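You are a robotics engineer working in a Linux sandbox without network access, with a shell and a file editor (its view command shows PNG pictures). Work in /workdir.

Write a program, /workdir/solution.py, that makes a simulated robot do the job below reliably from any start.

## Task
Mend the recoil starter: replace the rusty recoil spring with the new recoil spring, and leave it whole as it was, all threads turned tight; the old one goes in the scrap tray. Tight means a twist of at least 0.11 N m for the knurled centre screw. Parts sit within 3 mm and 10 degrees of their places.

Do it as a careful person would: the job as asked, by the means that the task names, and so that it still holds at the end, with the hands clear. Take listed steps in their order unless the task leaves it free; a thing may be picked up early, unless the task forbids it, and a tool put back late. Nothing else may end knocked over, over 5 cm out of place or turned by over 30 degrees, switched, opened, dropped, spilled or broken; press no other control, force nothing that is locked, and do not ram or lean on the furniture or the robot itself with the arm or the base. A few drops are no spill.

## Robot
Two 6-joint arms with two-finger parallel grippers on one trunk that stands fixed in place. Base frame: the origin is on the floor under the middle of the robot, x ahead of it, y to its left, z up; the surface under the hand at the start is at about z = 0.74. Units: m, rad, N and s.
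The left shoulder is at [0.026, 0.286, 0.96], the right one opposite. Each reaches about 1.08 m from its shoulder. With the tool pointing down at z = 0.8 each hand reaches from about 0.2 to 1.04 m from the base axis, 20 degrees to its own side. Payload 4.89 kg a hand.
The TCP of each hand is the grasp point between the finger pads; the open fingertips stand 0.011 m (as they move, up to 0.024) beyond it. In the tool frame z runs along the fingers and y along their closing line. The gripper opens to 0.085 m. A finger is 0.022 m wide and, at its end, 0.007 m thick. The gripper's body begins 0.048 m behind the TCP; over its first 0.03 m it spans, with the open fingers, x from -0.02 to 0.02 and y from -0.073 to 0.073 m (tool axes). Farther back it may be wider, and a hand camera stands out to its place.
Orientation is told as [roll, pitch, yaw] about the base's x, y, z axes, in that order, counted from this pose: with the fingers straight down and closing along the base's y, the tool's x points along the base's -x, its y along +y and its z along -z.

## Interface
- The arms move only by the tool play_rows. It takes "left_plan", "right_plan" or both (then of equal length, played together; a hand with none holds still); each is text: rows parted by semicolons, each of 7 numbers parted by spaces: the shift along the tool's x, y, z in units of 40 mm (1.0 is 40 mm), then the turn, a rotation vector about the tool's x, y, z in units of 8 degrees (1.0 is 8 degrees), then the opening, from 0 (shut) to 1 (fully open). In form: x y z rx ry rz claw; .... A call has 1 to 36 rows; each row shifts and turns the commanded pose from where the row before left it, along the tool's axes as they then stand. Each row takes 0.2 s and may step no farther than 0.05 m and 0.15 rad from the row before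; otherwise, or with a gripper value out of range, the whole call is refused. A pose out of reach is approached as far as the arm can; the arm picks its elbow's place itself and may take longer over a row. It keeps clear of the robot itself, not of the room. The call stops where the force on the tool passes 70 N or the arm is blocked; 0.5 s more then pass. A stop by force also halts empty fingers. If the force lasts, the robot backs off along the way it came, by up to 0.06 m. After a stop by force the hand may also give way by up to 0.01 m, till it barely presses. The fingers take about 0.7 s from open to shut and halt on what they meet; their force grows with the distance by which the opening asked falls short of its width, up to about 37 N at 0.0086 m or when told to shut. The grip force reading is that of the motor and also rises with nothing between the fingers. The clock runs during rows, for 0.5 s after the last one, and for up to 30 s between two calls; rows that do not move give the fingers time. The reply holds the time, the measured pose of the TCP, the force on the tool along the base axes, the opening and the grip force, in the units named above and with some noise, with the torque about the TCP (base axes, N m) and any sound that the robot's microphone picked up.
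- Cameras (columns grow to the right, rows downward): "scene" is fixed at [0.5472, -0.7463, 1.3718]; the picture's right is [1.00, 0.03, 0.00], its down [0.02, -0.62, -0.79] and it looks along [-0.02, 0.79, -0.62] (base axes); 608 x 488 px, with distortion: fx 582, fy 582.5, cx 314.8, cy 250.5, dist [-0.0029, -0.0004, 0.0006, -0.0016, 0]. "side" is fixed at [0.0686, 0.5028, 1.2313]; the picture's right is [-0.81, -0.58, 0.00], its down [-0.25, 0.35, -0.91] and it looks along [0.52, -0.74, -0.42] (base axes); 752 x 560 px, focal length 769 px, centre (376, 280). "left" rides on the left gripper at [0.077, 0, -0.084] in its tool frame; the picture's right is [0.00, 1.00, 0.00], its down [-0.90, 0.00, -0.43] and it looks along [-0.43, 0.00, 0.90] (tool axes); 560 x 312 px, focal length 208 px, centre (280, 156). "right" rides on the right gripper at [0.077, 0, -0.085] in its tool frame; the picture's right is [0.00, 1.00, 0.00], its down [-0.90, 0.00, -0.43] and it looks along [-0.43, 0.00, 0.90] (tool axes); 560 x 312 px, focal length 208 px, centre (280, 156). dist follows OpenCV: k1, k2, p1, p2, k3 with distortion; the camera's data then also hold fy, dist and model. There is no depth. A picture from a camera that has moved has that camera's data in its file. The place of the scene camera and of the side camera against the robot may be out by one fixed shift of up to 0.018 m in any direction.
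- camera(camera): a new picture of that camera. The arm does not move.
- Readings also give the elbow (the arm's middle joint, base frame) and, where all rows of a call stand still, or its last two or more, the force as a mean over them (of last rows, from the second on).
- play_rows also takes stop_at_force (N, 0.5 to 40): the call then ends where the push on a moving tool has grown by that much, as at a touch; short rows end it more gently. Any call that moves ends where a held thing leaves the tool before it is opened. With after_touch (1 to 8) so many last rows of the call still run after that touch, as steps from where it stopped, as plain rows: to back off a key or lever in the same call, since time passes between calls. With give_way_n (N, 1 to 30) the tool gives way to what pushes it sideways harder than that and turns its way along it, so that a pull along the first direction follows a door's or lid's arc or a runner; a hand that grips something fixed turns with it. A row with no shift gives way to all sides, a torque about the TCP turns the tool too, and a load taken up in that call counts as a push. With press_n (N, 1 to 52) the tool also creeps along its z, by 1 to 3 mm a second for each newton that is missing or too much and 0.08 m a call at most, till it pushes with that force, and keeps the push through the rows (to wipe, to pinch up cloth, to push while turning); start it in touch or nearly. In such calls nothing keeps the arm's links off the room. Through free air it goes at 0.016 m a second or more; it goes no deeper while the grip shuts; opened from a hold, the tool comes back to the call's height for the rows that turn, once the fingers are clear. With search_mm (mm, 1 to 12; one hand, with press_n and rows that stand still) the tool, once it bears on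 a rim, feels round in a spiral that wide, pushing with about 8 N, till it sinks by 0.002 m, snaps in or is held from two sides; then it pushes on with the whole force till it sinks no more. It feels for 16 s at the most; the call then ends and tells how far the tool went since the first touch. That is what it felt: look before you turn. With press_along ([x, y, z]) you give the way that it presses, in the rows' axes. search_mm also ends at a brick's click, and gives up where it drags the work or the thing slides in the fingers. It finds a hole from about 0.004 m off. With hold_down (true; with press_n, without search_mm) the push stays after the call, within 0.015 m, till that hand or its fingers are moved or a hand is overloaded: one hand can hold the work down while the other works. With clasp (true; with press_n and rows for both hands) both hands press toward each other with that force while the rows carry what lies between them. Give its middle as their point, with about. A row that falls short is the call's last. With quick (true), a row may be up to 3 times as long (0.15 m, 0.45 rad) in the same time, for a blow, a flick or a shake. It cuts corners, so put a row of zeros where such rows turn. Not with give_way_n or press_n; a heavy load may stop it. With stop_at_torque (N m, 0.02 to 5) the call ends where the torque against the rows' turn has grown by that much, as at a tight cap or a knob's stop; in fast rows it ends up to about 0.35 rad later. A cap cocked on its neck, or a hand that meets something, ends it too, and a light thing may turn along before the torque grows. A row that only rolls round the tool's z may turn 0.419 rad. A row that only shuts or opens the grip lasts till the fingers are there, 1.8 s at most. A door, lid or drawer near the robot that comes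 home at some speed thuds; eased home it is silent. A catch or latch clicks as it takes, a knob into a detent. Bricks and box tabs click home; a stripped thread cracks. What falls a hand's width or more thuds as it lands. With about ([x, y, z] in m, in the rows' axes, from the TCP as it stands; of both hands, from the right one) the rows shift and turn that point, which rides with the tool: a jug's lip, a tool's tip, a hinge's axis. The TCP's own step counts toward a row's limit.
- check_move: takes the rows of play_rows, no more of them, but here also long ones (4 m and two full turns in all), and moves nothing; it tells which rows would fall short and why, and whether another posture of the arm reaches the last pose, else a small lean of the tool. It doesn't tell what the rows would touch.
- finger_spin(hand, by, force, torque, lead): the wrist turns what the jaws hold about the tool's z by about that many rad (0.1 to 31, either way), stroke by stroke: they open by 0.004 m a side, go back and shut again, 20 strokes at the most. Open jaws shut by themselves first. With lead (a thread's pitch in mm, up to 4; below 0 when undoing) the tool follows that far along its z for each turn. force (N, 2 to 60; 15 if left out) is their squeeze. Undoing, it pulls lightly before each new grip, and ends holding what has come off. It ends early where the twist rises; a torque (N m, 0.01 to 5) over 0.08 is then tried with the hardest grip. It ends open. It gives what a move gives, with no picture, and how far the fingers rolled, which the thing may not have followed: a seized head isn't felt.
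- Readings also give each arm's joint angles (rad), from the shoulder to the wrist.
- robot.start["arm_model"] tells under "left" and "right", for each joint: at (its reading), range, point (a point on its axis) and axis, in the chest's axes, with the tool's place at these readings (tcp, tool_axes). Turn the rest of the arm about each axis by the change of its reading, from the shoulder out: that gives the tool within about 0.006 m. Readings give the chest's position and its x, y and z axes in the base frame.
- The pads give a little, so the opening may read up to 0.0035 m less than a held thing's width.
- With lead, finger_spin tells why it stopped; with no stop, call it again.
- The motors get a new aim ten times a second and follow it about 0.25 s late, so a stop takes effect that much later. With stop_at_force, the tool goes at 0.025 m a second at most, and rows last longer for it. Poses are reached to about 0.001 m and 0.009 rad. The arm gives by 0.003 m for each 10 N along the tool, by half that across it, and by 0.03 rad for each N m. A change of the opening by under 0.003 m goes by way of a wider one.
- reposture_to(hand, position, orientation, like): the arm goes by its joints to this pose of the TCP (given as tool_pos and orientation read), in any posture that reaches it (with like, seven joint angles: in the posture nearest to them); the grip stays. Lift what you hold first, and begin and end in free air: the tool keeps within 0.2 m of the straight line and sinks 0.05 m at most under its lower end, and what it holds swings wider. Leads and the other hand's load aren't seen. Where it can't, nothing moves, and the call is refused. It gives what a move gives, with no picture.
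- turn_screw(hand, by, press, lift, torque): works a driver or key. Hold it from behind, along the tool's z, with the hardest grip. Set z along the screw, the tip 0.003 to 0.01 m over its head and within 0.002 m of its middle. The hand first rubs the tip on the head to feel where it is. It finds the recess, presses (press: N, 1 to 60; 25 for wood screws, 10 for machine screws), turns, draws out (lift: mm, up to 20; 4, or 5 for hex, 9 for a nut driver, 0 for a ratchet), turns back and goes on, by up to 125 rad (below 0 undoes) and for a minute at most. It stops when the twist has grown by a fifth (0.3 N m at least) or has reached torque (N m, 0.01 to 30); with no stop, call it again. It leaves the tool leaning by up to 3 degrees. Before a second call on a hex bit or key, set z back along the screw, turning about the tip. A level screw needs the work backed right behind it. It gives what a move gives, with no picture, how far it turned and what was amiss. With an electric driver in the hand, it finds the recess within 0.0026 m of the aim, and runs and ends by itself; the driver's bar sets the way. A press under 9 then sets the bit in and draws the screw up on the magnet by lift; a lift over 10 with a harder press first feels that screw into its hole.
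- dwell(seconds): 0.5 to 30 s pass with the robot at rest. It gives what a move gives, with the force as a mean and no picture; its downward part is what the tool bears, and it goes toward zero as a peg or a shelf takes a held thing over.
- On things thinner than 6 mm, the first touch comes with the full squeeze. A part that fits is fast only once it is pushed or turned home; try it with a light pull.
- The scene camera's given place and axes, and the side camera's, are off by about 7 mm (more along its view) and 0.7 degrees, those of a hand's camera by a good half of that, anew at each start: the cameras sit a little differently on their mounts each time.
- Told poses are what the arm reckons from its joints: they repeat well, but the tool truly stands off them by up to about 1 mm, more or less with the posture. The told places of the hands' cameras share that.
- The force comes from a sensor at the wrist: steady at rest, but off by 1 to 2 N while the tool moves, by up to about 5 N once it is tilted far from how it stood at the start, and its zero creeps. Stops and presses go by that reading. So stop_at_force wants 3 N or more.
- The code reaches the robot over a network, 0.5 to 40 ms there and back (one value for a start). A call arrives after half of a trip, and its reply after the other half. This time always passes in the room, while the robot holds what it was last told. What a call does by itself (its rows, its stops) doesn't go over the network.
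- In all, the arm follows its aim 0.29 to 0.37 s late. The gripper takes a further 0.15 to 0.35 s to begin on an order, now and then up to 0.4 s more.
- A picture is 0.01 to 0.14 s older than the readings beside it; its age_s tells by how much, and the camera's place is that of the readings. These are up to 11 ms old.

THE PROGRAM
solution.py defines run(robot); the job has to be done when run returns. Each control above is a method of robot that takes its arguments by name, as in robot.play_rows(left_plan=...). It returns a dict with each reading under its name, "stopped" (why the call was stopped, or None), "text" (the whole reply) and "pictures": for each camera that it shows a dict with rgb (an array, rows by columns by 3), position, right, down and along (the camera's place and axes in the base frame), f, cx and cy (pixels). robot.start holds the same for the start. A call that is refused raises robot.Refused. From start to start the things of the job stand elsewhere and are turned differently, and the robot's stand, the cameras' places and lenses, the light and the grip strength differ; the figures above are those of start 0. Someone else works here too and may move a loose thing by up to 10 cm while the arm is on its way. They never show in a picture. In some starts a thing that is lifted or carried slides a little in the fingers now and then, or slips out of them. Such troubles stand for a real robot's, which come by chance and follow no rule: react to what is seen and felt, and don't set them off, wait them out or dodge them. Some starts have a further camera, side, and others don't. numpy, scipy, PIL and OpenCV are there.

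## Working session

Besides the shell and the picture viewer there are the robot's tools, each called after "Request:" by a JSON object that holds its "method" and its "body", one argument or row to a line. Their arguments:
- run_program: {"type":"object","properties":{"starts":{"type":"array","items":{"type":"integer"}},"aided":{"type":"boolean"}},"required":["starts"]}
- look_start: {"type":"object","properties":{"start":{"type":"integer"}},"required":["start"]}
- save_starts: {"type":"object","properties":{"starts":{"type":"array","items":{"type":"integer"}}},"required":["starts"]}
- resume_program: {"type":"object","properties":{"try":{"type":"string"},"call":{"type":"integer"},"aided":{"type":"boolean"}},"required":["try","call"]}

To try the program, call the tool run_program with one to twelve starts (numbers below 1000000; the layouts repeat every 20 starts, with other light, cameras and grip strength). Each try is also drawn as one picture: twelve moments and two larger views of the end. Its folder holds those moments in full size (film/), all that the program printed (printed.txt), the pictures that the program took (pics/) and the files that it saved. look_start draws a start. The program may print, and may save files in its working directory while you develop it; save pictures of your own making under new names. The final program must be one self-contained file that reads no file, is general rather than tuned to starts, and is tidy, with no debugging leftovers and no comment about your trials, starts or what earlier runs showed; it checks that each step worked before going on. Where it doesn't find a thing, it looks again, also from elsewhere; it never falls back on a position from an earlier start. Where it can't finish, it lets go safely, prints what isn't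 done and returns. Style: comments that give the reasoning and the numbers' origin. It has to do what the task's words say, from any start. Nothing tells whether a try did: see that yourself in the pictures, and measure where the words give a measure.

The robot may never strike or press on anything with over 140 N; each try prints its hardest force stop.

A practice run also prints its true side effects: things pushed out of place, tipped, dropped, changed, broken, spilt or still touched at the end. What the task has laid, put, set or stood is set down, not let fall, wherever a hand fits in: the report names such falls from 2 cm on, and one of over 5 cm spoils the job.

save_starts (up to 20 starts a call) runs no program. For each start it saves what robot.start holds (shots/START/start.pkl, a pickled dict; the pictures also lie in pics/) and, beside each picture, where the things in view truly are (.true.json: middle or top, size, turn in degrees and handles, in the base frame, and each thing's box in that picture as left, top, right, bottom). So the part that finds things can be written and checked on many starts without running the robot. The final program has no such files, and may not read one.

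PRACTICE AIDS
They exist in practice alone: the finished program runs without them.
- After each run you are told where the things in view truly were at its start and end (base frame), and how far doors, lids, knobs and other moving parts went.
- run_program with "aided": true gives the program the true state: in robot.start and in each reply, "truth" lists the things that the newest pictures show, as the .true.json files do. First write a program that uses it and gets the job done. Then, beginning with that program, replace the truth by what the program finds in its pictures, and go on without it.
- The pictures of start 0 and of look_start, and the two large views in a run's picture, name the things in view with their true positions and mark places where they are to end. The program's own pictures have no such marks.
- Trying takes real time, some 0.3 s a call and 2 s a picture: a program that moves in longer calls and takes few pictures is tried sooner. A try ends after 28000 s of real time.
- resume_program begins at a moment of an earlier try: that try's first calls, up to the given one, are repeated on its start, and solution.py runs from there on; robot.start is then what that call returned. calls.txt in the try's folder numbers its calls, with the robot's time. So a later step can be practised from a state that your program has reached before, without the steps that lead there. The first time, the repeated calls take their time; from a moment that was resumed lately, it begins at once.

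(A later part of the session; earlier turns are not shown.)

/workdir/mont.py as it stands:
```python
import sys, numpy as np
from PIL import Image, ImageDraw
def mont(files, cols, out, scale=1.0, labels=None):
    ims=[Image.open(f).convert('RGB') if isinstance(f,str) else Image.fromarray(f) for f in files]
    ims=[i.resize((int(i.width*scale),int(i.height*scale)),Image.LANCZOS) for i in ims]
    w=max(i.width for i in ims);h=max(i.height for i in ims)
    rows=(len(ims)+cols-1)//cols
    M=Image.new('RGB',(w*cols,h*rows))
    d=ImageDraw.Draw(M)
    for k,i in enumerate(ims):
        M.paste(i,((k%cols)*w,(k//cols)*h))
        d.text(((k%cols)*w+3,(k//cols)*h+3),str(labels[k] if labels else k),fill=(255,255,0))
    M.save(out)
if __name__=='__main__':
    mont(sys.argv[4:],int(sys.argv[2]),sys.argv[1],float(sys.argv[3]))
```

Request:
{"method": "run_program", "body": {
  "starts": [470,471,472,473,474,475,476,477,478,479],
  "aided": false
}}

```text
start 470: the program ran to its end; ended at 762 s after 234 calls; force stops 0; side effects: none; picture: runs/071_start470/film.png
truly, at the start (base frame, m): new recoil spring middle [0.504, 0.193, 0.747], turned 23.0 degrees; rope reel middle [0.66, 0.17, 0.785], turned -90.0 degrees; yellow starter pawl middle [0.66, 0.152, 0.8], turned -90.0 degrees; yellow starter pawl middle [0.66, 0.188, 0.8], turned 90.0 degrees; friction coil middle [0.66, 0.17, 0.801], turned -90.0 degrees; cam plate middle [0.66, 0.17, 0.815], turned -90.0 degrees; knurled centre screw middle [0.66, 0.17, 0.823], turned -90.0 degrees; scrap tray top [0.62, -0.135, 0.744], turned 90.0 degrees; scrap tray middle [0.62, -0.135, 0.754], turned -90.0 degrees
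truly, at the end (base frame, m): new recoil spring middle [0.66, 0.17, 0.761], turned 23.0 degrees; rope reel middle [0.66, 0.17, 0.785], turned -94.0 degrees; yellow starter pawl middle [0.66, 0.151, 0.8], turned -93.0 degrees; yellow starter pawl middle [0.662, 0.188, 0.8], turned 85.0 degrees; friction coil middle [0.66, 0.17, 0.801], turned -94.0 degrees; cam plate middle [0.66, 0.17, 0.815], turned -90.0 degrees; knurled centre screw middle [0.66, 0.17, 0.823], turned 78.0 degrees; rusty recoil spring middle [0.621, -0.137, 0.75], turned -90.0 degrees; scrap tray top [0.62, -0.135, 0.744], turned 90.0 degrees; starter leaflet middle [0.974, 0.14, 0.873], turned -94.0 degrees; scrap tray middle [0.62, -0.135, 0.754], turned -90.0 degrees
Trying again: the cam plate is not in the fingers.
The starter is mended, and the rusty spring is in the scrap tray.

start 471: the program ran to its end; ended at 787 s after 233 calls; force stops 0; side effects: none; picture: runs/071_start471/film.png
truly, at the start (base frame, m): new recoil spring middle [0.341, 0.043, 0.747], turned -96.0 degrees; rope reel middle [0.51, 0.12, 0.785], turned -90.0 degrees; yellow starter pawl middle [0.51, 0.102, 0.8], turned -90.0 degrees; yellow starter pawl middle [0.51, 0.138, 0.8], turned 90.0 degrees; cam plate middle [0.51, 0.12, 0.815], turned -90.0 degrees; knurled centre screw middle [0.51, 0.12, 0.823], turned -90.0 degrees; scrap tray top [0.47, -0.185, 0.744], turned 90.0 degrees; starter leaflet middle [0.778, 0.114, 0.873], turned -82.0 degrees; scrap tray middle [0.47, -0.185, 0.754], turned -90.0 degrees; starter grips carton middle [0.95, 0.45, 0.78], turned -83.0 degrees; rubber damper middle [0.598, -0.52, 0.756], turned -90.0 degrees; bronze pivot bush middle [0.54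, -0.52, 0.757], turned -90.0 degrees; blue retaining cap middle [0.656, -0.52, 0.754], turned -90.0 degrees
truly, at the end (base frame, m): new recoil spring middle [0.51, 0.12, 0.761], turned -96.0 degrees; rope reel middle [0.51, 0.12, 0.785], turned -91.0 degrees; yellow starter pawl middle [0.51, 0.101, 0.8], turned -91.0 degrees; yellow starter pawl middle [0.51, 0.138, 0.8], turned 89.0 degrees; friction coil middle [0.51, 0.12, 0.801], turned -91.0 degrees; cam plate middle [0.51, 0.12, 0.815], turned -90.0 degrees; knurled centre screw middle [0.51, 0.12, 0.823], turned -150.0 degrees; rusty recoil spring middle [0.469, -0.187, 0.75], turned -90.0 degrees; scrap tray top [0.47, -0.185, 0.744], turned 90.0 degrees; starter leaflet middle [0.778, 0.114, 0.873], turned -82.0 degrees; scrap tray middle [0.47, -0.185, 0.754], turned -90.0 degrees; bronze pivot bush middle [0.54, -0.57, 0.757], turned -90.0 degrees; bronze pivot bush middle [0.54, -0.52, 0.757], turned -90.0 degrees; rubber damper middle [0.598, -0.57, 0.756], turned -90.0 degrees; rubber damper middle [0.598, -0.52, 0.756], turned -90.0 degrees; needle bearing middle [0.656, -0.67, 0.773], turned -90.0 degrees
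The starter is mended, and the rusty spring is in the scrap tray.

start 472: the program ran to its end; ended at 718 s after 221 calls; force stops 0; side effects: none; picture: runs/071_start472/film.png
truly, at the start (base frame, m): new recoil spring middle [0.581, -0.032, 0.747], turned -19.0 degrees; rope reel middle [0.71, 0.12, 0.785], turned -90.0 degrees; yellow starter pawl middle [0.71, 0.102, 0.8], turned -90.0 degrees; yellow starter pawl middle [0.71, 0.138, 0.8], turned 90.0 degrees; cam plate middle [0.71, 0.12, 0.815], turned -90.0 degrees; knurled centre screw middle [0.71, 0.12, 0.823], turned -90.0 degrees; scrap tray top [0.67, -0.185, 0.744], turned 90.0 degrees; scrap tray middle [0.67, -0.185, 0.754], turned -90.0 degrees; bronze pivot bush middle [0.74, -0.52, 0.757], turned -90.0 degrees; rubber damper middle [0.798, -0.52, 0.756], turned -90.0 degrees
truly, at the end (base frame, m): new recoil spring middle [0.71, 0.12, 0.761], turned -16.0 degrees; rope reel middle [0.71, 0.12, 0.785], turned -91.0 degrees; yellow starter pawl middle [0.71, 0.101, 0.8], turned -91.0 degrees; yellow starter pawl middle [0.71, 0.138, 0.8], turned 89.0 degrees; cam plate middle [0.709, 0.12, 0.815], turned -90.0 degrees; knurled centre screw middle [0.71, 0.12, 0.823], turned -173.0 degrees; rusty recoil spring middle [0.669, -0.188, 0.75], turned -90.0 degrees; scrap tray top [0.67, -0.185, 0.744], turned 90.0 degrees; starter leaflet middle [1.026, 0.07, 0.873], turned -102.0 degrees; scrap tray middle [0.67, -0.185, 0.754], turned -90.0 degrees
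The starter is mended, and the rusty spring is in the scrap tray.

start 473: the program ran to its end; ended at 713 s after 234 calls; force stops 0; side effects: none; picture: runs/071_start473/film.png
truly, at the start (base frame, m): new recoil spring middle [0.802, -0.026, 0.747], turned -95.0 degrees; rope reel middle [0.771, 0.163, 0.785], turned -45.0 degrees; yellow starter pawl middle [0.784, 0.15, 0.8], turned -45.0 degrees; yellow starter pawl middle [0.758, 0.176, 0.8], turned 135.0 degrees; cam plate middle [0.771, 0.163, 0.815], turned -45.0 degrees; knurled centre screw middle [0.771, 0.163, 0.823], turned -45.0 degrees; scrap tray top [0.958, -0.081, 0.744], turned 135.0 degrees; starter leaflet middle [0.957, 0.32, 0.873], turned -63.0 degrees
truly, at the end (base frame, m): new recoil spring middle [0.771, 0.162, 0.761], turned -95.0 degrees; rope reel middle [0.771, 0.162, 0.785], turned -44.0 degrees; yellow starter pawl middle [0.785, 0.15, 0.8], turned -44.0 degrees; yellow starter pawl middle [0.758, 0.175, 0.8], turned 136.0 degrees; cam plate middle [0.771, 0.163, 0.815], turned -45.0 degrees; knurled centre screw middle [0.771, 0.163, 0.823], turned 53.0 degrees; rusty recoil spring middle [0.955, -0.08, 0.75], turned -74.0 degrees; scrap tray top [0.958, -0.081, 0.744], turned 135.0 degrees; starter leaflet middle [0.957, 0.32, 0.873], turned -63.0 degrees; scrap tray middle [0.958, -0.081, 0.754], turned -45.0 degrees
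The starter is mended, and the rusty spring is in the scrap tray.

start 474: the program ran to its end; ended at 960 s after 320 calls; force stops 0; side effects: none; picture: runs/071_start474/film.png
truly, at the start (base frame, m): new recoil spring middle [0.389, 0.05, 0.747], turned 16.0 degrees; rope reel middle [0.56, 0.02, 0.785], turned -90.0 degrees; yellow starter pawl middle [0.56, 0.002, 0.8], turned -90.0 degrees; yellow starter pawl middle [0.56, 0.038, 0.8], turned 90.0 degrees; cam plate middle [0.56, 0.02, 0.815], turned -90.0 degrees; knurled centre screw middle [0.56, 0.02, 0.823], turned -90.0 degrees; scrap tray top [0.369, -0.213, 0.744], turned -61.0 degrees; scrap tray middle [0.369, -0.213, 0.754], turned 119.0 degrees
truly, at the end (base frame, m): new recoil spring middle [0.561, 0.02, 0.761], turned -165.0 degrees; rope reel middle [0.56, 0.02, 0.785], turned -90.0 degrees; yellow starter pawl middle [0.561, 0.002, 0.8], turned -90.0 degrees; yellow starter pawl middle [0.56, 0.039, 0.8], turned 90.0 degrees; friction coil middle [0.56, 0.02, 0.801], turned -90.0 degrees; cam plate middle [0.56, 0.02, 0.815], turned -90.0 degrees; knurled centre screw middle [0.56, 0.02, 0.823], turned 81.0 degrees; rusty recoil spring middle [0.366, -0.215, 0.75], turned -90.0 degrees; scrap tray top [0.369, -0.213, 0.744], turned -61.0 degrees; starter leaflet middle [0.897, -0.046, 0.873], turned -106.0 degrees; scrap tray middle [0.369, -0.213, 0.754], turned 119.0 degrees; bronze pivot bush middle [0.59, -0.62, 0.757], turned -90.0 degrees; bronze pivot bush middle [0.59, -0.67, 0.757], turned -90.0 degrees; rubber damper middle [0.648, -0.62, 0.756], turned -90.0 degrees
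Trying again: stopped in row 11 (left hand): the held thing left the tool; the commanded pose is now the measured one.
Trying again: the new spring does not stand where it was.
Trying again: the new spring does not stand where it was.
Trying again: stopped in row 17 (left hand): the held thing left the tool; the commanded pose is now the measured one.
The starter is mended, and the rusty spring is in the scrap tray.

start 475: the program ran to its end; ended at 695 s after 205 calls; force stops 0; side effects: none; picture: runs/071_start475/film.png
truly, at the start (base frame, m): new recoil spring middle [0.415, 0.041, 0.747], turned -53.0 degrees; rope reel middle [0.61, 0.12, 0.785], turned -90.0 degrees; yellow starter pawl middle [0.61, 0.102, 0.8], turned -90.0 degrees; yellow starter pawl middle [0.61, 0.138, 0.8], turned 90.0 degrees; cam plate middle [0.61, 0.12, 0.815], turned -90.0 degrees; knurled centre screw middle [0.61, 0.12, 0.823], turned -90.0 degrees; scrap tray top [0.57, -0.185, 0.744], turned 90.0 degrees; scrap tray middle [0.57, -0.185, 0.754], turned -90.0 degrees; starter leaflet middle [0.865, 0.179, 0.873], turned -90.0 degrees
truly, at the end (base frame, m): new recoil spring middle [0.61, 0.12, 0.761], turned -52.0 degrees; rope reel middle [0.61, 0.12, 0.785], turned -91.0 degrees; yellow starter pawl middle [0.61, 0.102, 0.8], turned -91.0 degrees; yellow starter pawl middle [0.61, 0.139, 0.8], turned 89.0 degrees; friction coil middle [0.61, 0.12, 0.801], turned -91.0 degrees; cam plate middle [0.611, 0.12, 0.815], turned -94.0 degrees; knurled centre screw middle [0.61, 0.12, 0.823], turned -11.0 degrees; rusty recoil spring middle [0.569, -0.186, 0.75], turned -90.0 degrees; scrap tray top [0.57, -0.185, 0.744], turned 90.0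 degrees; starter leaflet middle [0.865, 0.179, 0.873], turned -90.0 degrees; scrap tray middle [0.57, -0.185, 0.754], turned -90.0 degrees; bronze pivot bush middle [0.64, -0.57, 0.757], turned -90.0 degrees; bronze pivot bush middle [0.64, -0.52, 0.757], turned -90.0 degrees
The starter is mended, and the rusty spring is in the scrap tray.

start 476: the program ran to its end; ended at 762 s after 231 calls; force stops 0; side effects: none; picture: runs/071_start476/film.png
truly, at the start (base frame, m): new recoil spring middle [0.409, 0.037, 0.747], turned -149.0 degrees; rope reel middle [0.56, 0.07, 0.785], turned -90.0 degrees; yellow starter pawl middle [0.56, 0.052, 0.8], turned -90.0 degrees; yellow starter pawl middle [0.56, 0.088, 0.8], turned 90.0 degrees; cam plate middle [0.56, 0.07, 0.815], turned -90.0 degrees; knurled centre screw middle [0.56, 0.07, 0.823], turned -90.0 degrees; scrap tray top [0.52, -0.235, 0.744], turned 90.0 degrees; scrap tray middle [0.52, -0.235, 0.754], turned -90.0 degrees; starter leaflet middle [0.789, 0.073, 0.873], turned -100.0 degrees
truly, at the end (base frame, m): new recoil spring middle [0.561, 0.07, 0.761], turned -152.0 degrees; rope reel middle [0.56, 0.07, 0.785], turned -92.0 degrees; yellow starter pawl middle [0.559, 0.051, 0.8], turned -92.0 degrees; yellow starter pawl middle [0.56, 0.088, 0.8], turned 88.0 degrees; friction coil middle [0.56, 0.07, 0.801], turned -92.0 degrees; cam plate middle [0.56, 0.07, 0.815], turned -90.0 degrees; knurled centre screw middle [0.56, 0.07, 0.823], turned -15.0 degrees; rusty recoil spring middle [0.521, -0.236, 0.75], turned -90.0 degrees; scrap tray top [0.52, -0.235, 0.744], turned 90.0 degrees; starter leaflet middle [0.789, 0.073, 0.873], turned -100.0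 degrees; scrap tray middle [0.52, -0.235, 0.754], turned -90.0 degrees; bronze pivot bush middle [0.59, -0.57, 0.757], turned -90.0 degrees; bronze pivot bush middle [0.59, -0.62, 0.757], turned -90.0 degrees; rubber damper middle [0.648, -0.57, 0.756], turned -90.0 degrees; rubber damper middle [0.648, -0.62, 0.756], turned -90.0 degrees
Trying again: the new spring is no longer as it was.
The starter is mended, and the rusty spring is in the scrap tray.

start 477: the program ran to its end; ended at 742 s after 215 calls; force stops 0; side effects: none; picture: runs/071_start477/film.png
truly, at the start (base frame, m): new recoil spring middle [0.305, 0.032, 0.747], turned -70.0 degrees; rope reel middle [0.51, 0.12, 0.785], turned -90.0 degrees; yellow starter pawl middle [0.51, 0.102, 0.8], turned -90.0 degrees; yellow starter pawl middle [0.51, 0.138, 0.8], turned 90.0 degrees; cam plate middle [0.51, 0.12, 0.815], turned -90.0 degrees; knurled centre screw middle [0.51, 0.12, 0.823], turned -90.0 degrees; scrap tray top [0.47, -0.185, 0.744], turned 90.0 degrees; starter leaflet middle [0.717, 0.001, 0.873], turned -100.0 degrees; scrap tray middle [0.47, -0.185, 0.754], turned -90.0 degrees
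truly, at the end (base frame, m): new recoil spring middle [0.51, 0.119, 0.761], turned -72.0 degrees; rope reel middle [0.51, 0.12, 0.785], turned -90.0 degrees; yellow starter pawl middle [0.51, 0.101, 0.8], turned -90.0 degrees; yellow starter pawl middle [0.51, 0.138, 0.8], turned 90.0 degrees; friction coil middle [0.51, 0.12, 0.801], turned -91.0 degrees; cam plate middle [0.511, 0.12, 0.815], turned -90.0 degrees; knurled centre screw middle [0.51, 0.12, 0.823], turned 79.0 degrees; rusty recoil spring middle [0.471, -0.186, 0.75], turned -90.0 degrees; scrap tray top [0.47, -0.185, 0.744], turned 90.0 degrees; starter leaflet middle [0.717, 0.001, 0.873], turned -100.0 degrees; scrap tray middle [0.47, -0.185, 0.754], turned -90.0 degrees; bronze pivot bush middle [0.54, -0.57, 0.757], turned -90.0 degrees; bronze pivot bush middle [0.54, -0.52, 0.757], turned -90.0 degrees; rubber damper middle [0.598, -0.57, 0.756], turned -90.0 degrees; rubber damper middle [0.598, -0.52, 0.756], turned -90.0 degrees; needle bearing middle [0.656, -0.67, 0.773], turned -90.0 degrees
The starter is mended, and the rusty spring is in the scrap tray.

start 478: the program ran to its end; ended at 737 s after 220 calls; force stops 0; side effects: none; picture: runs/071_start478/film.png
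truly, at the start (base frame, m): new recoil spring middle [0.394, 0.029, 0.747], turned -16.0 degrees; rope reel middle [0.51, 0.17, 0.785], turned -90.0 degrees; yellow starter pawl middle [0.51, 0.152, 0.8], turned -90.0 degrees; yellow starter pawl middle [0.51, 0.188, 0.8], turned 90.0 degrees; friction coil middle [0.51, 0.17, 0.801], turned -90.0 degrees; cam plate middle [0.51, 0.17, 0.815], turned -90.0 degrees; knurled centre screw middle [0.51, 0.17, 0.823], turned -90.0 degrees; scrap tray top [0.47, -0.135, 0.744], turned 90.0 degrees; starter leaflet middle [0.728, 0.09, 0.873], turned -103.0 degrees; scrap tray middle [0.47, -0.135, 0.754], turned -90.0 degrees
truly, at the end (base frame, m): new recoil spring middle [0.51, 0.17, 0.761], turned -16.0 degrees; rope reel middle [0.51, 0.17, 0.785], turned -91.0 degrees; yellow starter pawl middle [0.51, 0.151, 0.8], turned -91.0 degrees; yellow starter pawl middle [0.51, 0.188, 0.8], turned 89.0 degrees; friction coil middle [0.51, 0.17, 0.801], turned -91.0 degrees; cam plate middle [0.511, 0.17, 0.815], turned -90.0 degrees; knurled centre screw middle [0.51, 0.17, 0.823], turned 80.0 degrees; rusty recoil spring middle [0.47, -0.135, 0.75], turned -90.0 degrees; scrap tray top [0.47, -0.135, 0.744], turned 90.0 degrees; starter leaflet middle [0.728, 0.09, 0.873], turned -103.0 degrees; scrap tray middle [0.47, -0.135, 0.754], turned -90.0 degrees; bronze pivot bush middle [0.54, -0.52, 0.757], turned -90.0 degrees; bronze pivot bush middle [0.54, -0.47, 0.757], turned -90.0 degrees; rubber damper middle [0.598, -0.52, 0.756], turned -90.0 degrees; rubber damper middle [0.598, -0.47, 0.756], turned -90.0 degrees; needle bearing middle [0.656, -0.62, 0.773], turned -90.0 degrees
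The starter is mended, and the rusty spring is in the scrap tray.

start 479: the program ran to its end; ended at 871 s after 303 calls; force stops 0; side effects: none; picture: runs/071_start479/film.png
truly, at the start (base frame, m): new recoil spring middle [0.31, 0.114, 0.747], turned -3.0 degrees; rope reel middle [0.51, 0.17, 0.785], turned -90.0 degrees; yellow starter pawl middle [0.51, 0.152, 0.8], turned -90.0 degrees; yellow starter pawl middle [0.51, 0.188, 0.8], turned 90.0 degrees; cam plate middle [0.51, 0.17, 0.815], turned -90.0 degrees; knurled centre screw middle [0.51, 0.17, 0.823], turned -90.0 degrees; scrap tray top [0.47, -0.135, 0.744], turned 90.0 degrees; scrap tray middle [0.47, -0.135, 0.754], turned -90.0 degrees; starter leaflet middle [0.769, 0.142, 0.873], turned -92.0 degrees; starter grips carton middle [0.95, 0.5, 0.78], turned -83.0 degrees
truly, at the end (base frame, m): new recoil spring middle [0.51, 0.17, 0.761], turned -3.0 degrees; rope reel middle [0.51, 0.17, 0.785], turned -90.0 degrees; yellow starter pawl middle [0.511, 0.151, 0.8], turned -91.0 degrees; yellow starter pawl middle [0.51, 0.189, 0.8], turned 90.0 degrees; friction coil middle [0.51, 0.17, 0.801], turned -90.0 degrees; cam plate middle [0.51, 0.17, 0.815], turned -90.0 degrees; knurled centre screw middle [0.51, 0.17, 0.823], turned 14.0 degrees; rusty recoil spring middle [0.471, -0.135, 0.75], turned -90.0 degrees; scrap tray top [0.47, -0.135, 0.744], turned 90.0 degrees; starter leaflet middle [0.769, 0.142, 0.873], turned -92.0 degrees; scrap tray middle [0.47, -0.135, 0.754], turned -90.0 degrees; bronze pivot bush middle [0.54, -0.52, 0.757], turned -90.0 degrees; bronze pivot bush middle [0.54, -0.47, 0.757], turned -90.0 degrees; rubber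 damper middle [0.598, -0.52, 0.756], turned -90.0 degrees; rubber damper middle [0.598, -0.47, 0.756], turned -90.0 degrees; needle bearing middle [0.656, -0.62, 0.773], turned -90.0 degrees
Trying again: stopped in row 10 (left hand): the held thing left the tool; the commanded pose is now the measured one.
Trying again: the centre screw does not stand where it was.
Trying again: the centre screw does not stand where it was.
The starter is mended, and the rusty spring is in the scrap tray.
```

```bash
cd /workdir && for s in 472 473 474; do ls runs/071_start$s/pics | grep png | tail -12 | tr '\n' ' '; echo; done; python3 - <<'E'
import glob,sys
from mont import mont
from PIL import Image
import numpy as np
ims=[];lab=[]
for s in (472,473,474):
    fs=[f for f in sorted(glob.glob('runs/071_start%d/pics/*.png'%s)) if 'left' in f or 'right' in f]
    for f in fs[-11:-3]:
        a=np.array(Image.open(f).convert('RGB'))[40:260,170:390]; ims.append(a); lab.append('%d %s'%(s,f.split('/')[-1][:3]))
mont(ims,8,'m.png',0.85,lab)
E
```

```text
141_left.png 145_left.png 159_left.png 163_left.png 165_left.png 171_left.png 183_left.png 187_left.png 192_left.png 209_left.png 213_left.png 217_left.png 
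157_left.png 162_left.png 178_left.png 182_left.png 184_left.png 188_left.png 204_left.png 208_left.png 211_left.png 222_left.png 226_left.png 229_left.png 
262_left.png 267_left.png 282_left.png 286_left.png 288_left.png 291_left.png 302_left.png 306_left.png 309_left.png 320_left.png 324_left.png 327_left.png 
```

View /workdir/m.png

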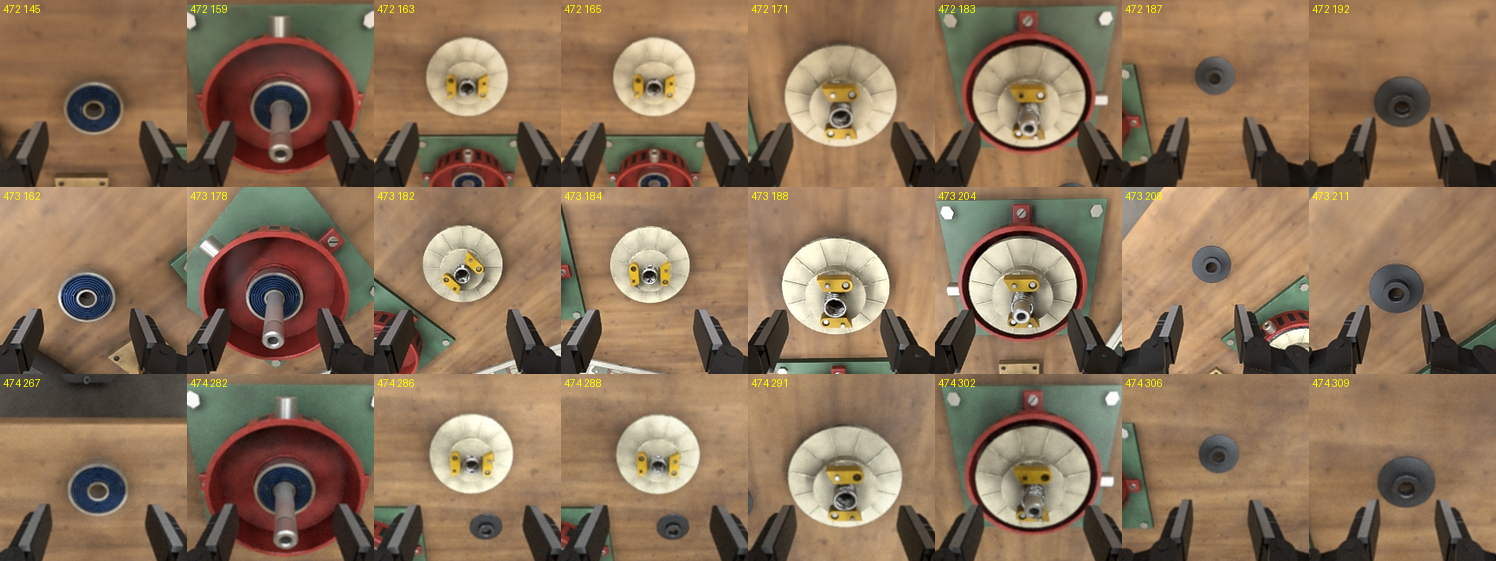

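Request:
{"method": "run_program", "body": {
  "starts": [480,481,482,483,484,485,486,487,488,489],
  "aided": false
}}

```text
start 480: the program ran to its end; ended at 712 s after 215 calls; force stops 0; side effects: none; picture: runs/072_start480/film.png
truly, at the start (base frame, m): new recoil spring middle [0.454, 0.042, 0.747], turned -13.0 degrees; rope reel middle [0.61, 0.02, 0.785], turned -90.0 degrees; yellow starter pawl middle [0.61, 0.002, 0.8], turned -90.0 degrees; yellow starter pawl middle [0.61, 0.039, 0.8], turned 90.0 degrees; friction coil middle [0.61, 0.02, 0.801], turned -90.0 degrees; cam plate middle [0.61, 0.02, 0.815], turned -90.0 degrees; knurled centre screw middle [0.61, 0.02, 0.823], turned -90.0 degrees; scrap tray top [0.57, -0.285, 0.744], turned 90.0 degrees; scrap tray middle [0.57, -0.285, 0.754], turned -90.0 degrees; starter leaflet middle [0.849, -0.084, 0.873], turned -77.0 degrees
truly, at the end (base frame, m): new recoil spring middle [0.61, 0.02, 0.761], turned -14.0 degrees; rope reel middle [0.611, 0.02, 0.785], turned -90.0 degrees; yellow starter pawl middle [0.611, 0.002, 0.8], turned -90.0 degrees; yellow starter pawl middle [0.61, 0.039, 0.8], turned 90.0 degrees; friction coil middle [0.61, 0.02, 0.801], turned -89.0 degrees; cam plate middle [0.61, 0.02, 0.815], turned -90.0 degrees; knurled centre screw middle [0.61, 0.02, 0.823], turned 81.0 degrees; rusty recoil spring middle [0.569, -0.286, 0.75], turned -90.0 degrees; scrap tray top [0.57, -0.285, 0.744], turned 90.0 degrees; starter leaflet middle [0.849, -0.084, 0.873], turned -77.0 degrees; scrap tray middle [0.57, -0.285, 0.754], turned -90.0 degrees; bronze pivot bush middle [0.64, -0.62, 0.757], turned -90.0 degrees
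The starter is mended, and the rusty spring is in the scrap tray.

start 481: the program ran to its end; ended at 713 s after 214 calls; force stops 0; side effects: none; picture: runs/072_start481/film.png
truly, at the start (base frame, m): new recoil spring middle [0.64, -0.095, 0.747], turned -176.0 degrees; rope reel middle [0.71, 0.12, 0.785], turned -90.0 degrees; yellow starter pawl middle [0.71, 0.102, 0.8], turned -90.0 degrees; yellow starter pawl middle [0.71, 0.138, 0.8], turned 90.0 degrees; cam plate middle [0.71, 0.12, 0.815], turned -90.0 degrees; knurled centre screw middle [0.71, 0.12, 0.823], turned -90.0 degrees; scrap tray top [0.506, -0.076, 0.744], turned -88.0 degrees; scrap tray middle [0.506, -0.076, 0.754], turned 92.0 degrees; starter leaflet middle [0.935, 0.215, 0.873], turned -77.0 degrees
truly, at the end (base frame, m): new recoil spring middle [0.71, 0.12, 0.761], turned -176.0 degrees; rope reel middle [0.71, 0.12, 0.785], turned -91.0 degrees; yellow starter pawl middle [0.709, 0.101, 0.8], turned -91.0 degrees; yellow starter pawl middle [0.71, 0.138, 0.8], turned 89.0 degrees; friction coil middle [0.71, 0.12, 0.801], turned -92.0 degrees; cam plate middle [0.71, 0.119, 0.815], turned -90.0 degrees; knurled centre screw middle [0.71, 0.12, 0.823], turned -170.0 degrees; rusty recoil spring middle [0.504, -0.077, 0.75], turned -90.0 degrees; scrap tray top [0.506, -0.076, 0.744], turned -88.0 degrees; starter leaflet middle [0.935, 0.215, 0.873], turned -77.0 degrees; scrap tray middle [0.506, -0.076, 0.754], turned 92.0 degrees
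The starter is mended, and the rusty spring is in the scrap tray.

start 482: the program ran to its end; ended at 698 s after 215 calls; force stops 0; side effects: none; picture: runs/072_start482/film.png
truly, at the start (base frame, m): new recoil spring middle [0.431, -0.125, 0.747], turned 6.0 degrees; rope reel middle [0.51, 0.02, 0.785], turned -90.0 degrees; yellow starter pawl middle [0.51, 0.002, 0.8], turned -90.0 degrees; yellow starter pawl middle [0.51, 0.039, 0.8], turned 90.0 degrees; cam plate middle [0.51, 0.02, 0.815], turned -90.0 degrees; knurled centre screw middle [0.51, 0.02, 0.823], turned -90.0 degrees; scrap tray top [0.47, -0.285, 0.744], turned 90.0 degrees; scrap tray middle [0.47, -0.285, 0.754], turned -90.0 degrees; bronze pivot bush middle [0.54, -0.62, 0.757], turned -90.0 degrees; rubber damper middle [0.598, -0.62, 0.756], turned -90.0 degrees; blue retaining cap middle [0.656, -0.62, 0.754], turned -90.0 degrees; starter leaflet middle [0.754, -0.097, 0.873], turned -106.0 degrees; bronze pivot bush middle [0.54, -0.67, 0.757], turned -90.0 degrees; rubber damper middle [0.598, -0.67, 0.756], turned -90.0 degrees; blue retaining cap middle [0.656, -0.67, 0.754], turned -90.0 degrees
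truly, at the end (base frame, m): new recoil spring middle [0.51, 0.02, 0.761], turned 6.0 degrees; rope reel middle [0.51, 0.02, 0.785], turned -87.0 degrees; yellow starter pawl middle [0.511, 0.002, 0.8], turned -88.0 degrees; yellow starter pawl middle [0.51, 0.039, 0.8], turned 92.0 degrees; friction coil middle [0.51, 0.02, 0.801], turned -88.0 degrees; cam plate middle [0.511, 0.02, 0.815], turned -90.0 degrees; knurled centre screw middle [0.51, 0.02, 0.823], turned -30.0 degrees; rusty recoil spring middle [0.47, -0.288, 0.75], turned -90.0 degrees; scrap tray top [0.47, -0.285, 0.744], turned 90.0 degrees; starter leaflet middle [0.754, -0.097, 0.873], turned -106.0 degrees; scrap tray middle [0.47, -0.285, 0.754], turned -90.0 degrees; bronze pivot bush middle [0.54, -0.62, 0.757], turned -90.0 degrees; bronze pivot bush middle [0.54, -0.67, 0.757], turned -90.0 degrees; rubber damper middle [0.598, -0.62, 0.756], turned -90.0 degrees; rubber damper middle [0.598, -0.67, 0.756], turned -90.0 degrees
The starter is mended, and the rusty spring is in the scrap tray.

start 483: the program ran to its end; ended at 920 s after 307 calls; force stops 0; side effects: none; picture: runs/072_start483/film.png
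truly, at the start (base frame, m): new recoil spring middle [0.389, -0.006, 0.747], turned 168.0 degrees; rope reel middle [0.56, 0.17, 0.785], turned -90.0 degrees; yellow starter pawl middle [0.56, 0.152, 0.8], turned -90.0 degrees; yellow starter pawl middle [0.56, 0.188, 0.8], turned 90.0 degrees; friction coil middle [0.56, 0.17, 0.801], turned -90.0 degrees; cam plate middle [0.56, 0.17, 0.815], turned -90.0 degrees; knurled centre screw middle [0.56, 0.17, 0.823], turned -90.0 degrees; scrap tray top [0.52, -0.135, 0.744], turned 90.0 degrees; scrap tray middle [0.52, -0.135, 0.754], turned -90.0 degrees; starter leaflet middle [0.866, 0.128, 0.873], turned -87.0 degrees
truly, at the end (base frame, m): new recoil spring middle [0.56, 0.17, 0.761], turned 165.0 degrees; rope reel middle [0.56, 0.17, 0.785], turned -90.0 degrees; yellow starter pawl middle [0.56, 0.151, 0.8], turned -90.0 degrees; yellow starter pawl middle [0.559, 0.188, 0.8], turned 90.0 degrees; friction coil middle [0.56, 0.17, 0.801], turned -90.0 degrees; cam plate middle [0.56, 0.17, 0.815], turned -90.0 degrees; knurled centre screw middle [0.56, 0.17, 0.823], turned 164.0 degrees; rusty recoil spring middle [0.52, -0.138, 0.75], turned -90.0 degrees; scrap tray top [0.52, -0.135, 0.744], turned 90.0 degrees; starter leaflet middle [0.866, 0.128, 0.873], turned -87.0 degrees; scrap tray middle [0.52, -0.135, 0.754], turned -90.0 degrees; bronze pivot bush middle [0.59, -0.52, 0.757], turned -90.0 degrees; bronze pivot bush middle [0.59, -0.47, 0.757], turned -90.0 degrees; rubber damper middle [0.648, -0.52, 0.756], turned -90.0 degrees; rubber damper middle [0.648, -0.47, 0.756], turned -90.0 degrees
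Trying again: stopped in row 11 (left hand): the held thing left the tool; the commanded pose is now the measured one.
Trying again: the centre screw does not stand where it was.
Trying again: the centre screw does not stand where it was.
The starter is mended, and the rusty spring is in the scrap tray.

start 484: the program ran to its end; ended at 778 s after 266 calls; force stops 0; side effects: none; picture: runs/072_start484/film.png
truly, at the start (base frame, m): new recoil spring middle [0.375, 0.118, 0.747], turned 137.0 degrees; rope reel middle [0.51, 0.12, 0.785], turned -90.0 degrees; yellow starter pawl middle [0.51, 0.139, 0.8], turned 90.0 degrees; friction coil middle [0.51, 0.12, 0.801], turned -90.0 degrees; cam plate middle [0.51, 0.12, 0.815], turned -90.0 degrees; knurled centre screw middle [0.51, 0.12, 0.823], turned -90.0 degrees; scrap tray top [0.47, -0.185, 0.744], turned 90.0 degrees; starter leaflet middle [0.784, 0.072, 0.873], turned -99.0 degrees; scrap tray middle [0.47, -0.185, 0.754], turned -90.0 degrees
truly, at the end (base frame, m): new recoil spring middle [0.51, 0.12, 0.761], turned 136.0 degrees; rope reel middle [0.511, 0.12, 0.785], turned -87.0 degrees; yellow starter pawl middle [0.512, 0.102, 0.8], turned -87.0 degrees; yellow starter pawl middle [0.509, 0.139, 0.8], turned 94.0 degrees; friction coil middle [0.51, 0.12, 0.801], turned -1.0 degrees; cam plate middle [0.51, 0.12, 0.815], turned -90.0 degrees; knurled centre screw middle [0.51, 0.12, 0.823], turned 167.0 degrees; rusty recoil spring middle [0.469, -0.186, 0.75], turned -90.0 degrees; scrap tray top [0.47, -0.185, 0.744], turned 90.0 degrees; starter leaflet middle [0.784, 0.072, 0.873], turned -99.0 degrees; scrap tray middle [0.47, -0.185, 0.754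], turned -90.0 degrees; bronze pivot bush middle [0.54, -0.57, 0.757], turned -90.0 degrees; bronze pivot bush middle [0.54, -0.52, 0.757], turned -90.0 degrees; rubber damper middle [0.598, -0.57, 0.756], turned -90.0 degrees; rubber damper middle [0.598, -0.52, 0.756], turned -90.0 degrees; needle bearing middle [0.656, -0.67, 0.773], turned -90.0 degrees
Trying again: the rope reel is not in the fingers.
The starter is mended, and the rusty spring is in the scrap tray.

start 485: the program ran to its end; ended at 701 s after 217 calls; force stops 0; side effects: none; picture: runs/072_start485/film.png
truly, at the start (base frame, m): new recoil spring middle [0.314, -0.028, 0.747], turned -146.0 degrees; rope reel middle [0.51, 0.02, 0.785], turned -90.0 degrees; yellow starter pawl middle [0.51, 0.002, 0.8], turned -90.0 degrees; yellow starter pawl middle [0.51, 0.038, 0.8], turned 90.0 degrees; cam plate middle [0.51, 0.02, 0.815], turned -90.0 degrees; knurled centre screw middle [0.51, 0.02, 0.823], turned -90.0 degrees; scrap tray top [0.47, -0.285, 0.744], turned 90.0 degrees; scrap tray middle [0.47, -0.285, 0.754], turned -90.0 degrees; blue retaining cap middle [0.656, -0.62, 0.754], turned -90.0 degrees; rubber damper middle [0.598, -0.62, 0.756], turned -90.0 degrees; bronze pivot bush middle [0.54, -0.62, 0.757], turned -90.0 degrees; starter leaflet middle [0.797, -0.002, 0.873], turned -78.0 degrees; blue retaining cap middle [0.656, -0.67, 0.754], turned -90.0 degrees; rubber damper middle [0.598, -0.67, 0.756], turned -90.0 degrees; bronze pivot bush middle [0.54, -0.67, 0.757], turned -90.0 degrees; hand cleaner tin middle [0.965, -0.53, 0.79], turned -100.0 degrees
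truly, at the end (base frame, m): new recoil spring middle [0.51, 0.02, 0.761], turned -145.0 degrees; rope reel middle [0.511, 0.02, 0.785], turned -90.0 degrees; yellow starter pawl middle [0.511, 0.001, 0.8], turned -90.0 degrees; friction coil middle [0.51, 0.02, 0.801], turned -90.0 degrees; cam plate middle [0.51, 0.021, 0.815], turned -90.0 degrees; knurled centre screw middle [0.51, 0.02, 0.823], turned 81.0 degrees; rusty recoil spring middle [0.469, -0.286, 0.75], turned -90.0 degrees; scrap tray top [0.47, -0.285, 0.744], turned 90.0 degrees; starter leaflet middle [0.797, -0.002, 0.873], turned -78.0 degrees; scrap tray middle [0.47, -0.285, 0.754], turned -90.0 degrees; bronze pivot bush middle [0.54, -0.62, 0.757], turned -90.0 degrees; bronze pivot bush middle [0.54, -0.67, 0.757], turned -90.0 degrees; rubber damper middle [0.598, -0.62, 0.756], turned -90.0 degrees; rubber damper middle [0.598, -0.67, 0.756], turned -90.0 degrees
The starter is mended, and the rusty spring is in the scrap tray.

start 486: the program ran to its end; ended at 750 s after 224 calls; force stops 0; side effects: none; picture: runs/072_start486/film.png
truly, at the start (base frame, m): new recoil spring middle [0.386, 0.041, 0.747], turned -140.0 degrees; rope reel middle [0.56, 0.17, 0.785], turned -90.0 degrees; yellow starter pawl middle [0.56, 0.152, 0.8], turned -90.0 degrees; yellow starter pawl middle [0.56, 0.188, 0.8], turned 90.0 degrees; cam plate middle [0.56, 0.17, 0.815], turned -90.0 degrees; knurled centre screw middle [0.56, 0.17, 0.823], turned -90.0 degrees; scrap tray top [0.52, -0.135, 0.744], turned 90.0 degrees; scrap tray middle [0.52, -0.135, 0.754], turned -90.0 degrees; starter leaflet middle [0.867, 0.076, 0.873], turned -107.0 degrees
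truly, at the end (base frame, m): new recoil spring middle [0.56, 0.17, 0.761], turned -138.0 degrees; rope reel middle [0.56, 0.17, 0.785], turned -90.0 degrees; yellow starter pawl middle [0.56, 0.151, 0.8], turned -90.0 degrees; yellow starter pawl middle [0.56, 0.189, 0.8], turned 90.0 degrees; friction coil middle [0.56, 0.17, 0.801], turned -91.0 degrees; cam plate middle [0.559, 0.17, 0.815], turned -90.0 degrees; knurled centre screw middle [0.56, 0.17, 0.823], turned 78.0 degrees; rusty recoil spring middle [0.519, -0.136, 0.75], turned -90.0 degrees; scrap tray top [0.52, -0.135, 0.744], turned 90.0 degrees; starter leaflet middle [0.867, 0.076, 0.873], turned -107.0 degrees; scrap tray middle [0.52, -0.135, 0.754], turned -90.0 degrees; bronze pivot bush middle [0.59, -0.52, 0.757], turned -90.0 degrees; bronze pivot bush middle [0.59, -0.47, 0.757], turned -90.0 degrees; rubber damper middle [0.648, -0.52, 0.756], turned -90.0 degrees; rubber damper middle [0.648, -0.47, 0.756], turned -90.0 degrees
The starter is mended, and the rusty spring is in the scrap tray.

start 487: the program ran to its end; ended at 738 s after 214 calls; force stops 0; side effects: none; picture: runs/072_start487/film.png
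truly, at the start (base frame, m): new recoil spring middle [0.473, 0.163, 0.747], turned -139.0 degrees; rope reel middle [0.66, 0.17, 0.785], turned -90.0 degrees; yellow starter pawl middle [0.66, 0.152, 0.8], turned -90.0 degrees; yellow starter pawl middle [0.66, 0.188, 0.8], turned 90.0 degrees; cam plate middle [0.66, 0.17, 0.815], turned -90.0 degrees; knurled centre screw middle [0.66, 0.17, 0.823], turned -90.0 degrees; scrap tray top [0.62, -0.135, 0.744], turned 90.0 degrees; scrap tray middle [0.62, -0.135, 0.754], turned -90.0 degrees
truly, at the end (base frame, m): new recoil spring middle [0.66, 0.17, 0.761], turned -138.0 degrees; rope reel middle [0.66, 0.17, 0.785], turned -91.0 degrees; yellow starter pawl middle [0.661, 0.151, 0.8], turned -91.0 degrees; yellow starter pawl middle [0.66, 0.188, 0.8], turned 89.0 degrees; friction coil middle [0.66, 0.17, 0.801], turned -91.0 degrees; cam plate middle [0.66, 0.17, 0.815], turned -90.0 degrees; knurled centre screw middle [0.66, 0.17, 0.823], turned 66.0 degrees; rusty recoil spring middle [0.62, -0.136, 0.75], turned -90.0 degrees; scrap tray top [0.62, -0.135, 0.744], turned 90.0 degrees; starter leaflet middle [0.931, 0.099, 0.873], turned -87.0 degrees; scrap tray middle [0.62, -0.135, 0.754], turned -90.0 degrees
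The starter is mended, and the rusty spring is in the scrap tray.

start 488: the program ran to its end; ended at 718 s after 218 calls; force stops 0; side effects: none; picture: runs/072_start488/film.png
truly, at the start (base frame, m): new recoil spring middle [0.344, 0.135, 0.747], turned 15.0 degrees; rope reel middle [0.51, 0.22, 0.785], turned -90.0 degrees; yellow starter pawl middle [0.51, 0.202, 0.8], turned -90.0 degrees; yellow starter pawl middle [0.51, 0.238, 0.8], turned 90.0 degrees; cam plate middle [0.51, 0.22, 0.815], turned -90.0 degrees; knurled centre screw middle [0.51, 0.22, 0.823], turned -90.0 degrees; scrap tray top [0.47, -0.085, 0.744], turned 90.0 degrees; scrap tray middle [0.47, -0.085, 0.754], turned -90.0 degrees; starter leaflet middle [0.764, 0.108, 0.873], turned -82.0 degrees
truly, at the end (base frame, m): new recoil spring middle [0.511, 0.22, 0.761], turned 15.0 degrees; rope reel middle [0.51, 0.22, 0.785], turned -91.0 degrees; yellow starter pawl middle [0.51, 0.201, 0.8], turned -91.0 degrees; yellow starter pawl middle [0.51, 0.238, 0.8], turned 89.0 degrees; cam plate middle [0.509, 0.22, 0.815], turned -90.0 degrees; knurled centre screw middle [0.51, 0.22, 0.823], turned 77.0 degrees; rusty recoil spring middle [0.47, -0.086, 0.75], turned -90.0 degrees; scrap tray top [0.47, -0.085, 0.744], turned 90.0 degrees; starter leaflet middle [0.764, 0.108, 0.873], turned -82.0 degrees; scrap tray middle [0.47, -0.085, 0.754], turned -90.0 degrees; bronze pivot bush middle [0.54, -0.47, 0.757], turned -90.0 degrees; bronze pivot bush middle [0.54, -0.42, 0.757], turned -90.0 degrees; rubber damper middle [0.598, -0.47, 0.756], turned -90.0 degrees; needle bearing middle [0.656, -0.57, 0.773], turned -90.0 degrees; rubber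 damper middle [0.598, -0.42, 0.756], turned -90.0 degrees
The starter is mended, and the rusty spring is in the scrap tray.

start 489: the program ran to its end; ended at 786 s after 232 calls; force stops 0; side effects: none; picture: runs/072_start489/film.png
truly, at the start (base frame, m): new recoil spring middle [0.464, -0.01, 0.747], turned -30.0 degrees; rope reel middle [0.56, 0.17, 0.785], turned -90.0 degrees; yellow starter pawl middle [0.56, 0.152, 0.8], turned -90.0 degrees; yellow starter pawl middle [0.56, 0.188, 0.8], turned 90.0 degrees; friction coil middle [0.56, 0.17, 0.801], turned -90.0 degrees; cam plate middle [0.56, 0.17, 0.815], turned -90.0 degrees; knurled centre screw middle [0.56, 0.17, 0.823], turned -90.0 degrees; scrap tray top [0.52, -0.135, 0.744], turned 90.0 degrees; scrap tray middle [0.52, -0.135, 0.754], turned -90.0 degrees; starter leaflet middle [0.791, 0.112, 0.873], turned -104.0 degrees
truly, at the end (base frame, m): new recoil spring middle [0.56, 0.169, 0.761], turned -30.0 degrees; rope reel middle [0.56, 0.17, 0.785], turned -91.0 degrees; yellow starter pawl middle [0.56, 0.151, 0.8], turned -91.0 degrees; yellow starter pawl middle [0.56, 0.188, 0.8], turned 89.0 degrees; friction coil middle [0.56, 0.17, 0.801], turned -90.0 degrees; cam plate middle [0.56, 0.17, 0.815], turned -90.0 degrees; knurled centre screw middle [0.56, 0.17, 0.823], turned 138.0 degrees; rusty recoil spring middle [0.52, -0.138, 0.75], turned -90.0 degrees; scrap tray top [0.52, -0.135, 0.744], turned 90.0 degrees; starter leaflet middle [0.791, 0.112, 0.873], turned -104.0 degrees; scrap tray middle [0.52, -0.135, 0.754], turned -90.0 degrees
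The starter is mended, and the rusty spring is in the scrap tray.
```

```bash
cd /workdir && python3 - <<'E'
import glob,sys
from mont import mont
from PIL import Image
import numpy as np
ims=[];lab=[]
for s in (484,485,488):
    fs=[f for f in sorted(glob.glob('runs/072_start%d/pics/*.png'%s)) if 'left' in f or 'right' in f]
    for f in fs[-7:-1]:
        a=np.array(Image.open(f).convert('RGB'))[40:260,170:390]; ims.append(a); lab.append('%d %s'%(s,f.split('/')[-1][:3]))
mont(ims,6,'m.png',1.1,lab)
E
cmp main.py solution.py && echo same; grep -h -c finger_spin runs/07[12]_*/calls.txt | tr '\n' ' '; tail -12 runs/072_start485/calls.txt
```

```text
same
6 8 6 6 5 6 6 6 6 6 5 6 5 6 6 5 6 6 6 7 206 613.1 s play_rows
207 684.4 s finger_spin
208 685.9 s play_rows
209 689.9 s play_rows
210 691.1 s play_rows
211 692.3 s play_rows
212 693.5 s play_rows
213 694.8 s play_rows
214 695.7 s play_rows
215 696.9 s play_rows
216 699.3 s play_rows
217 701.1 s play_rows
```

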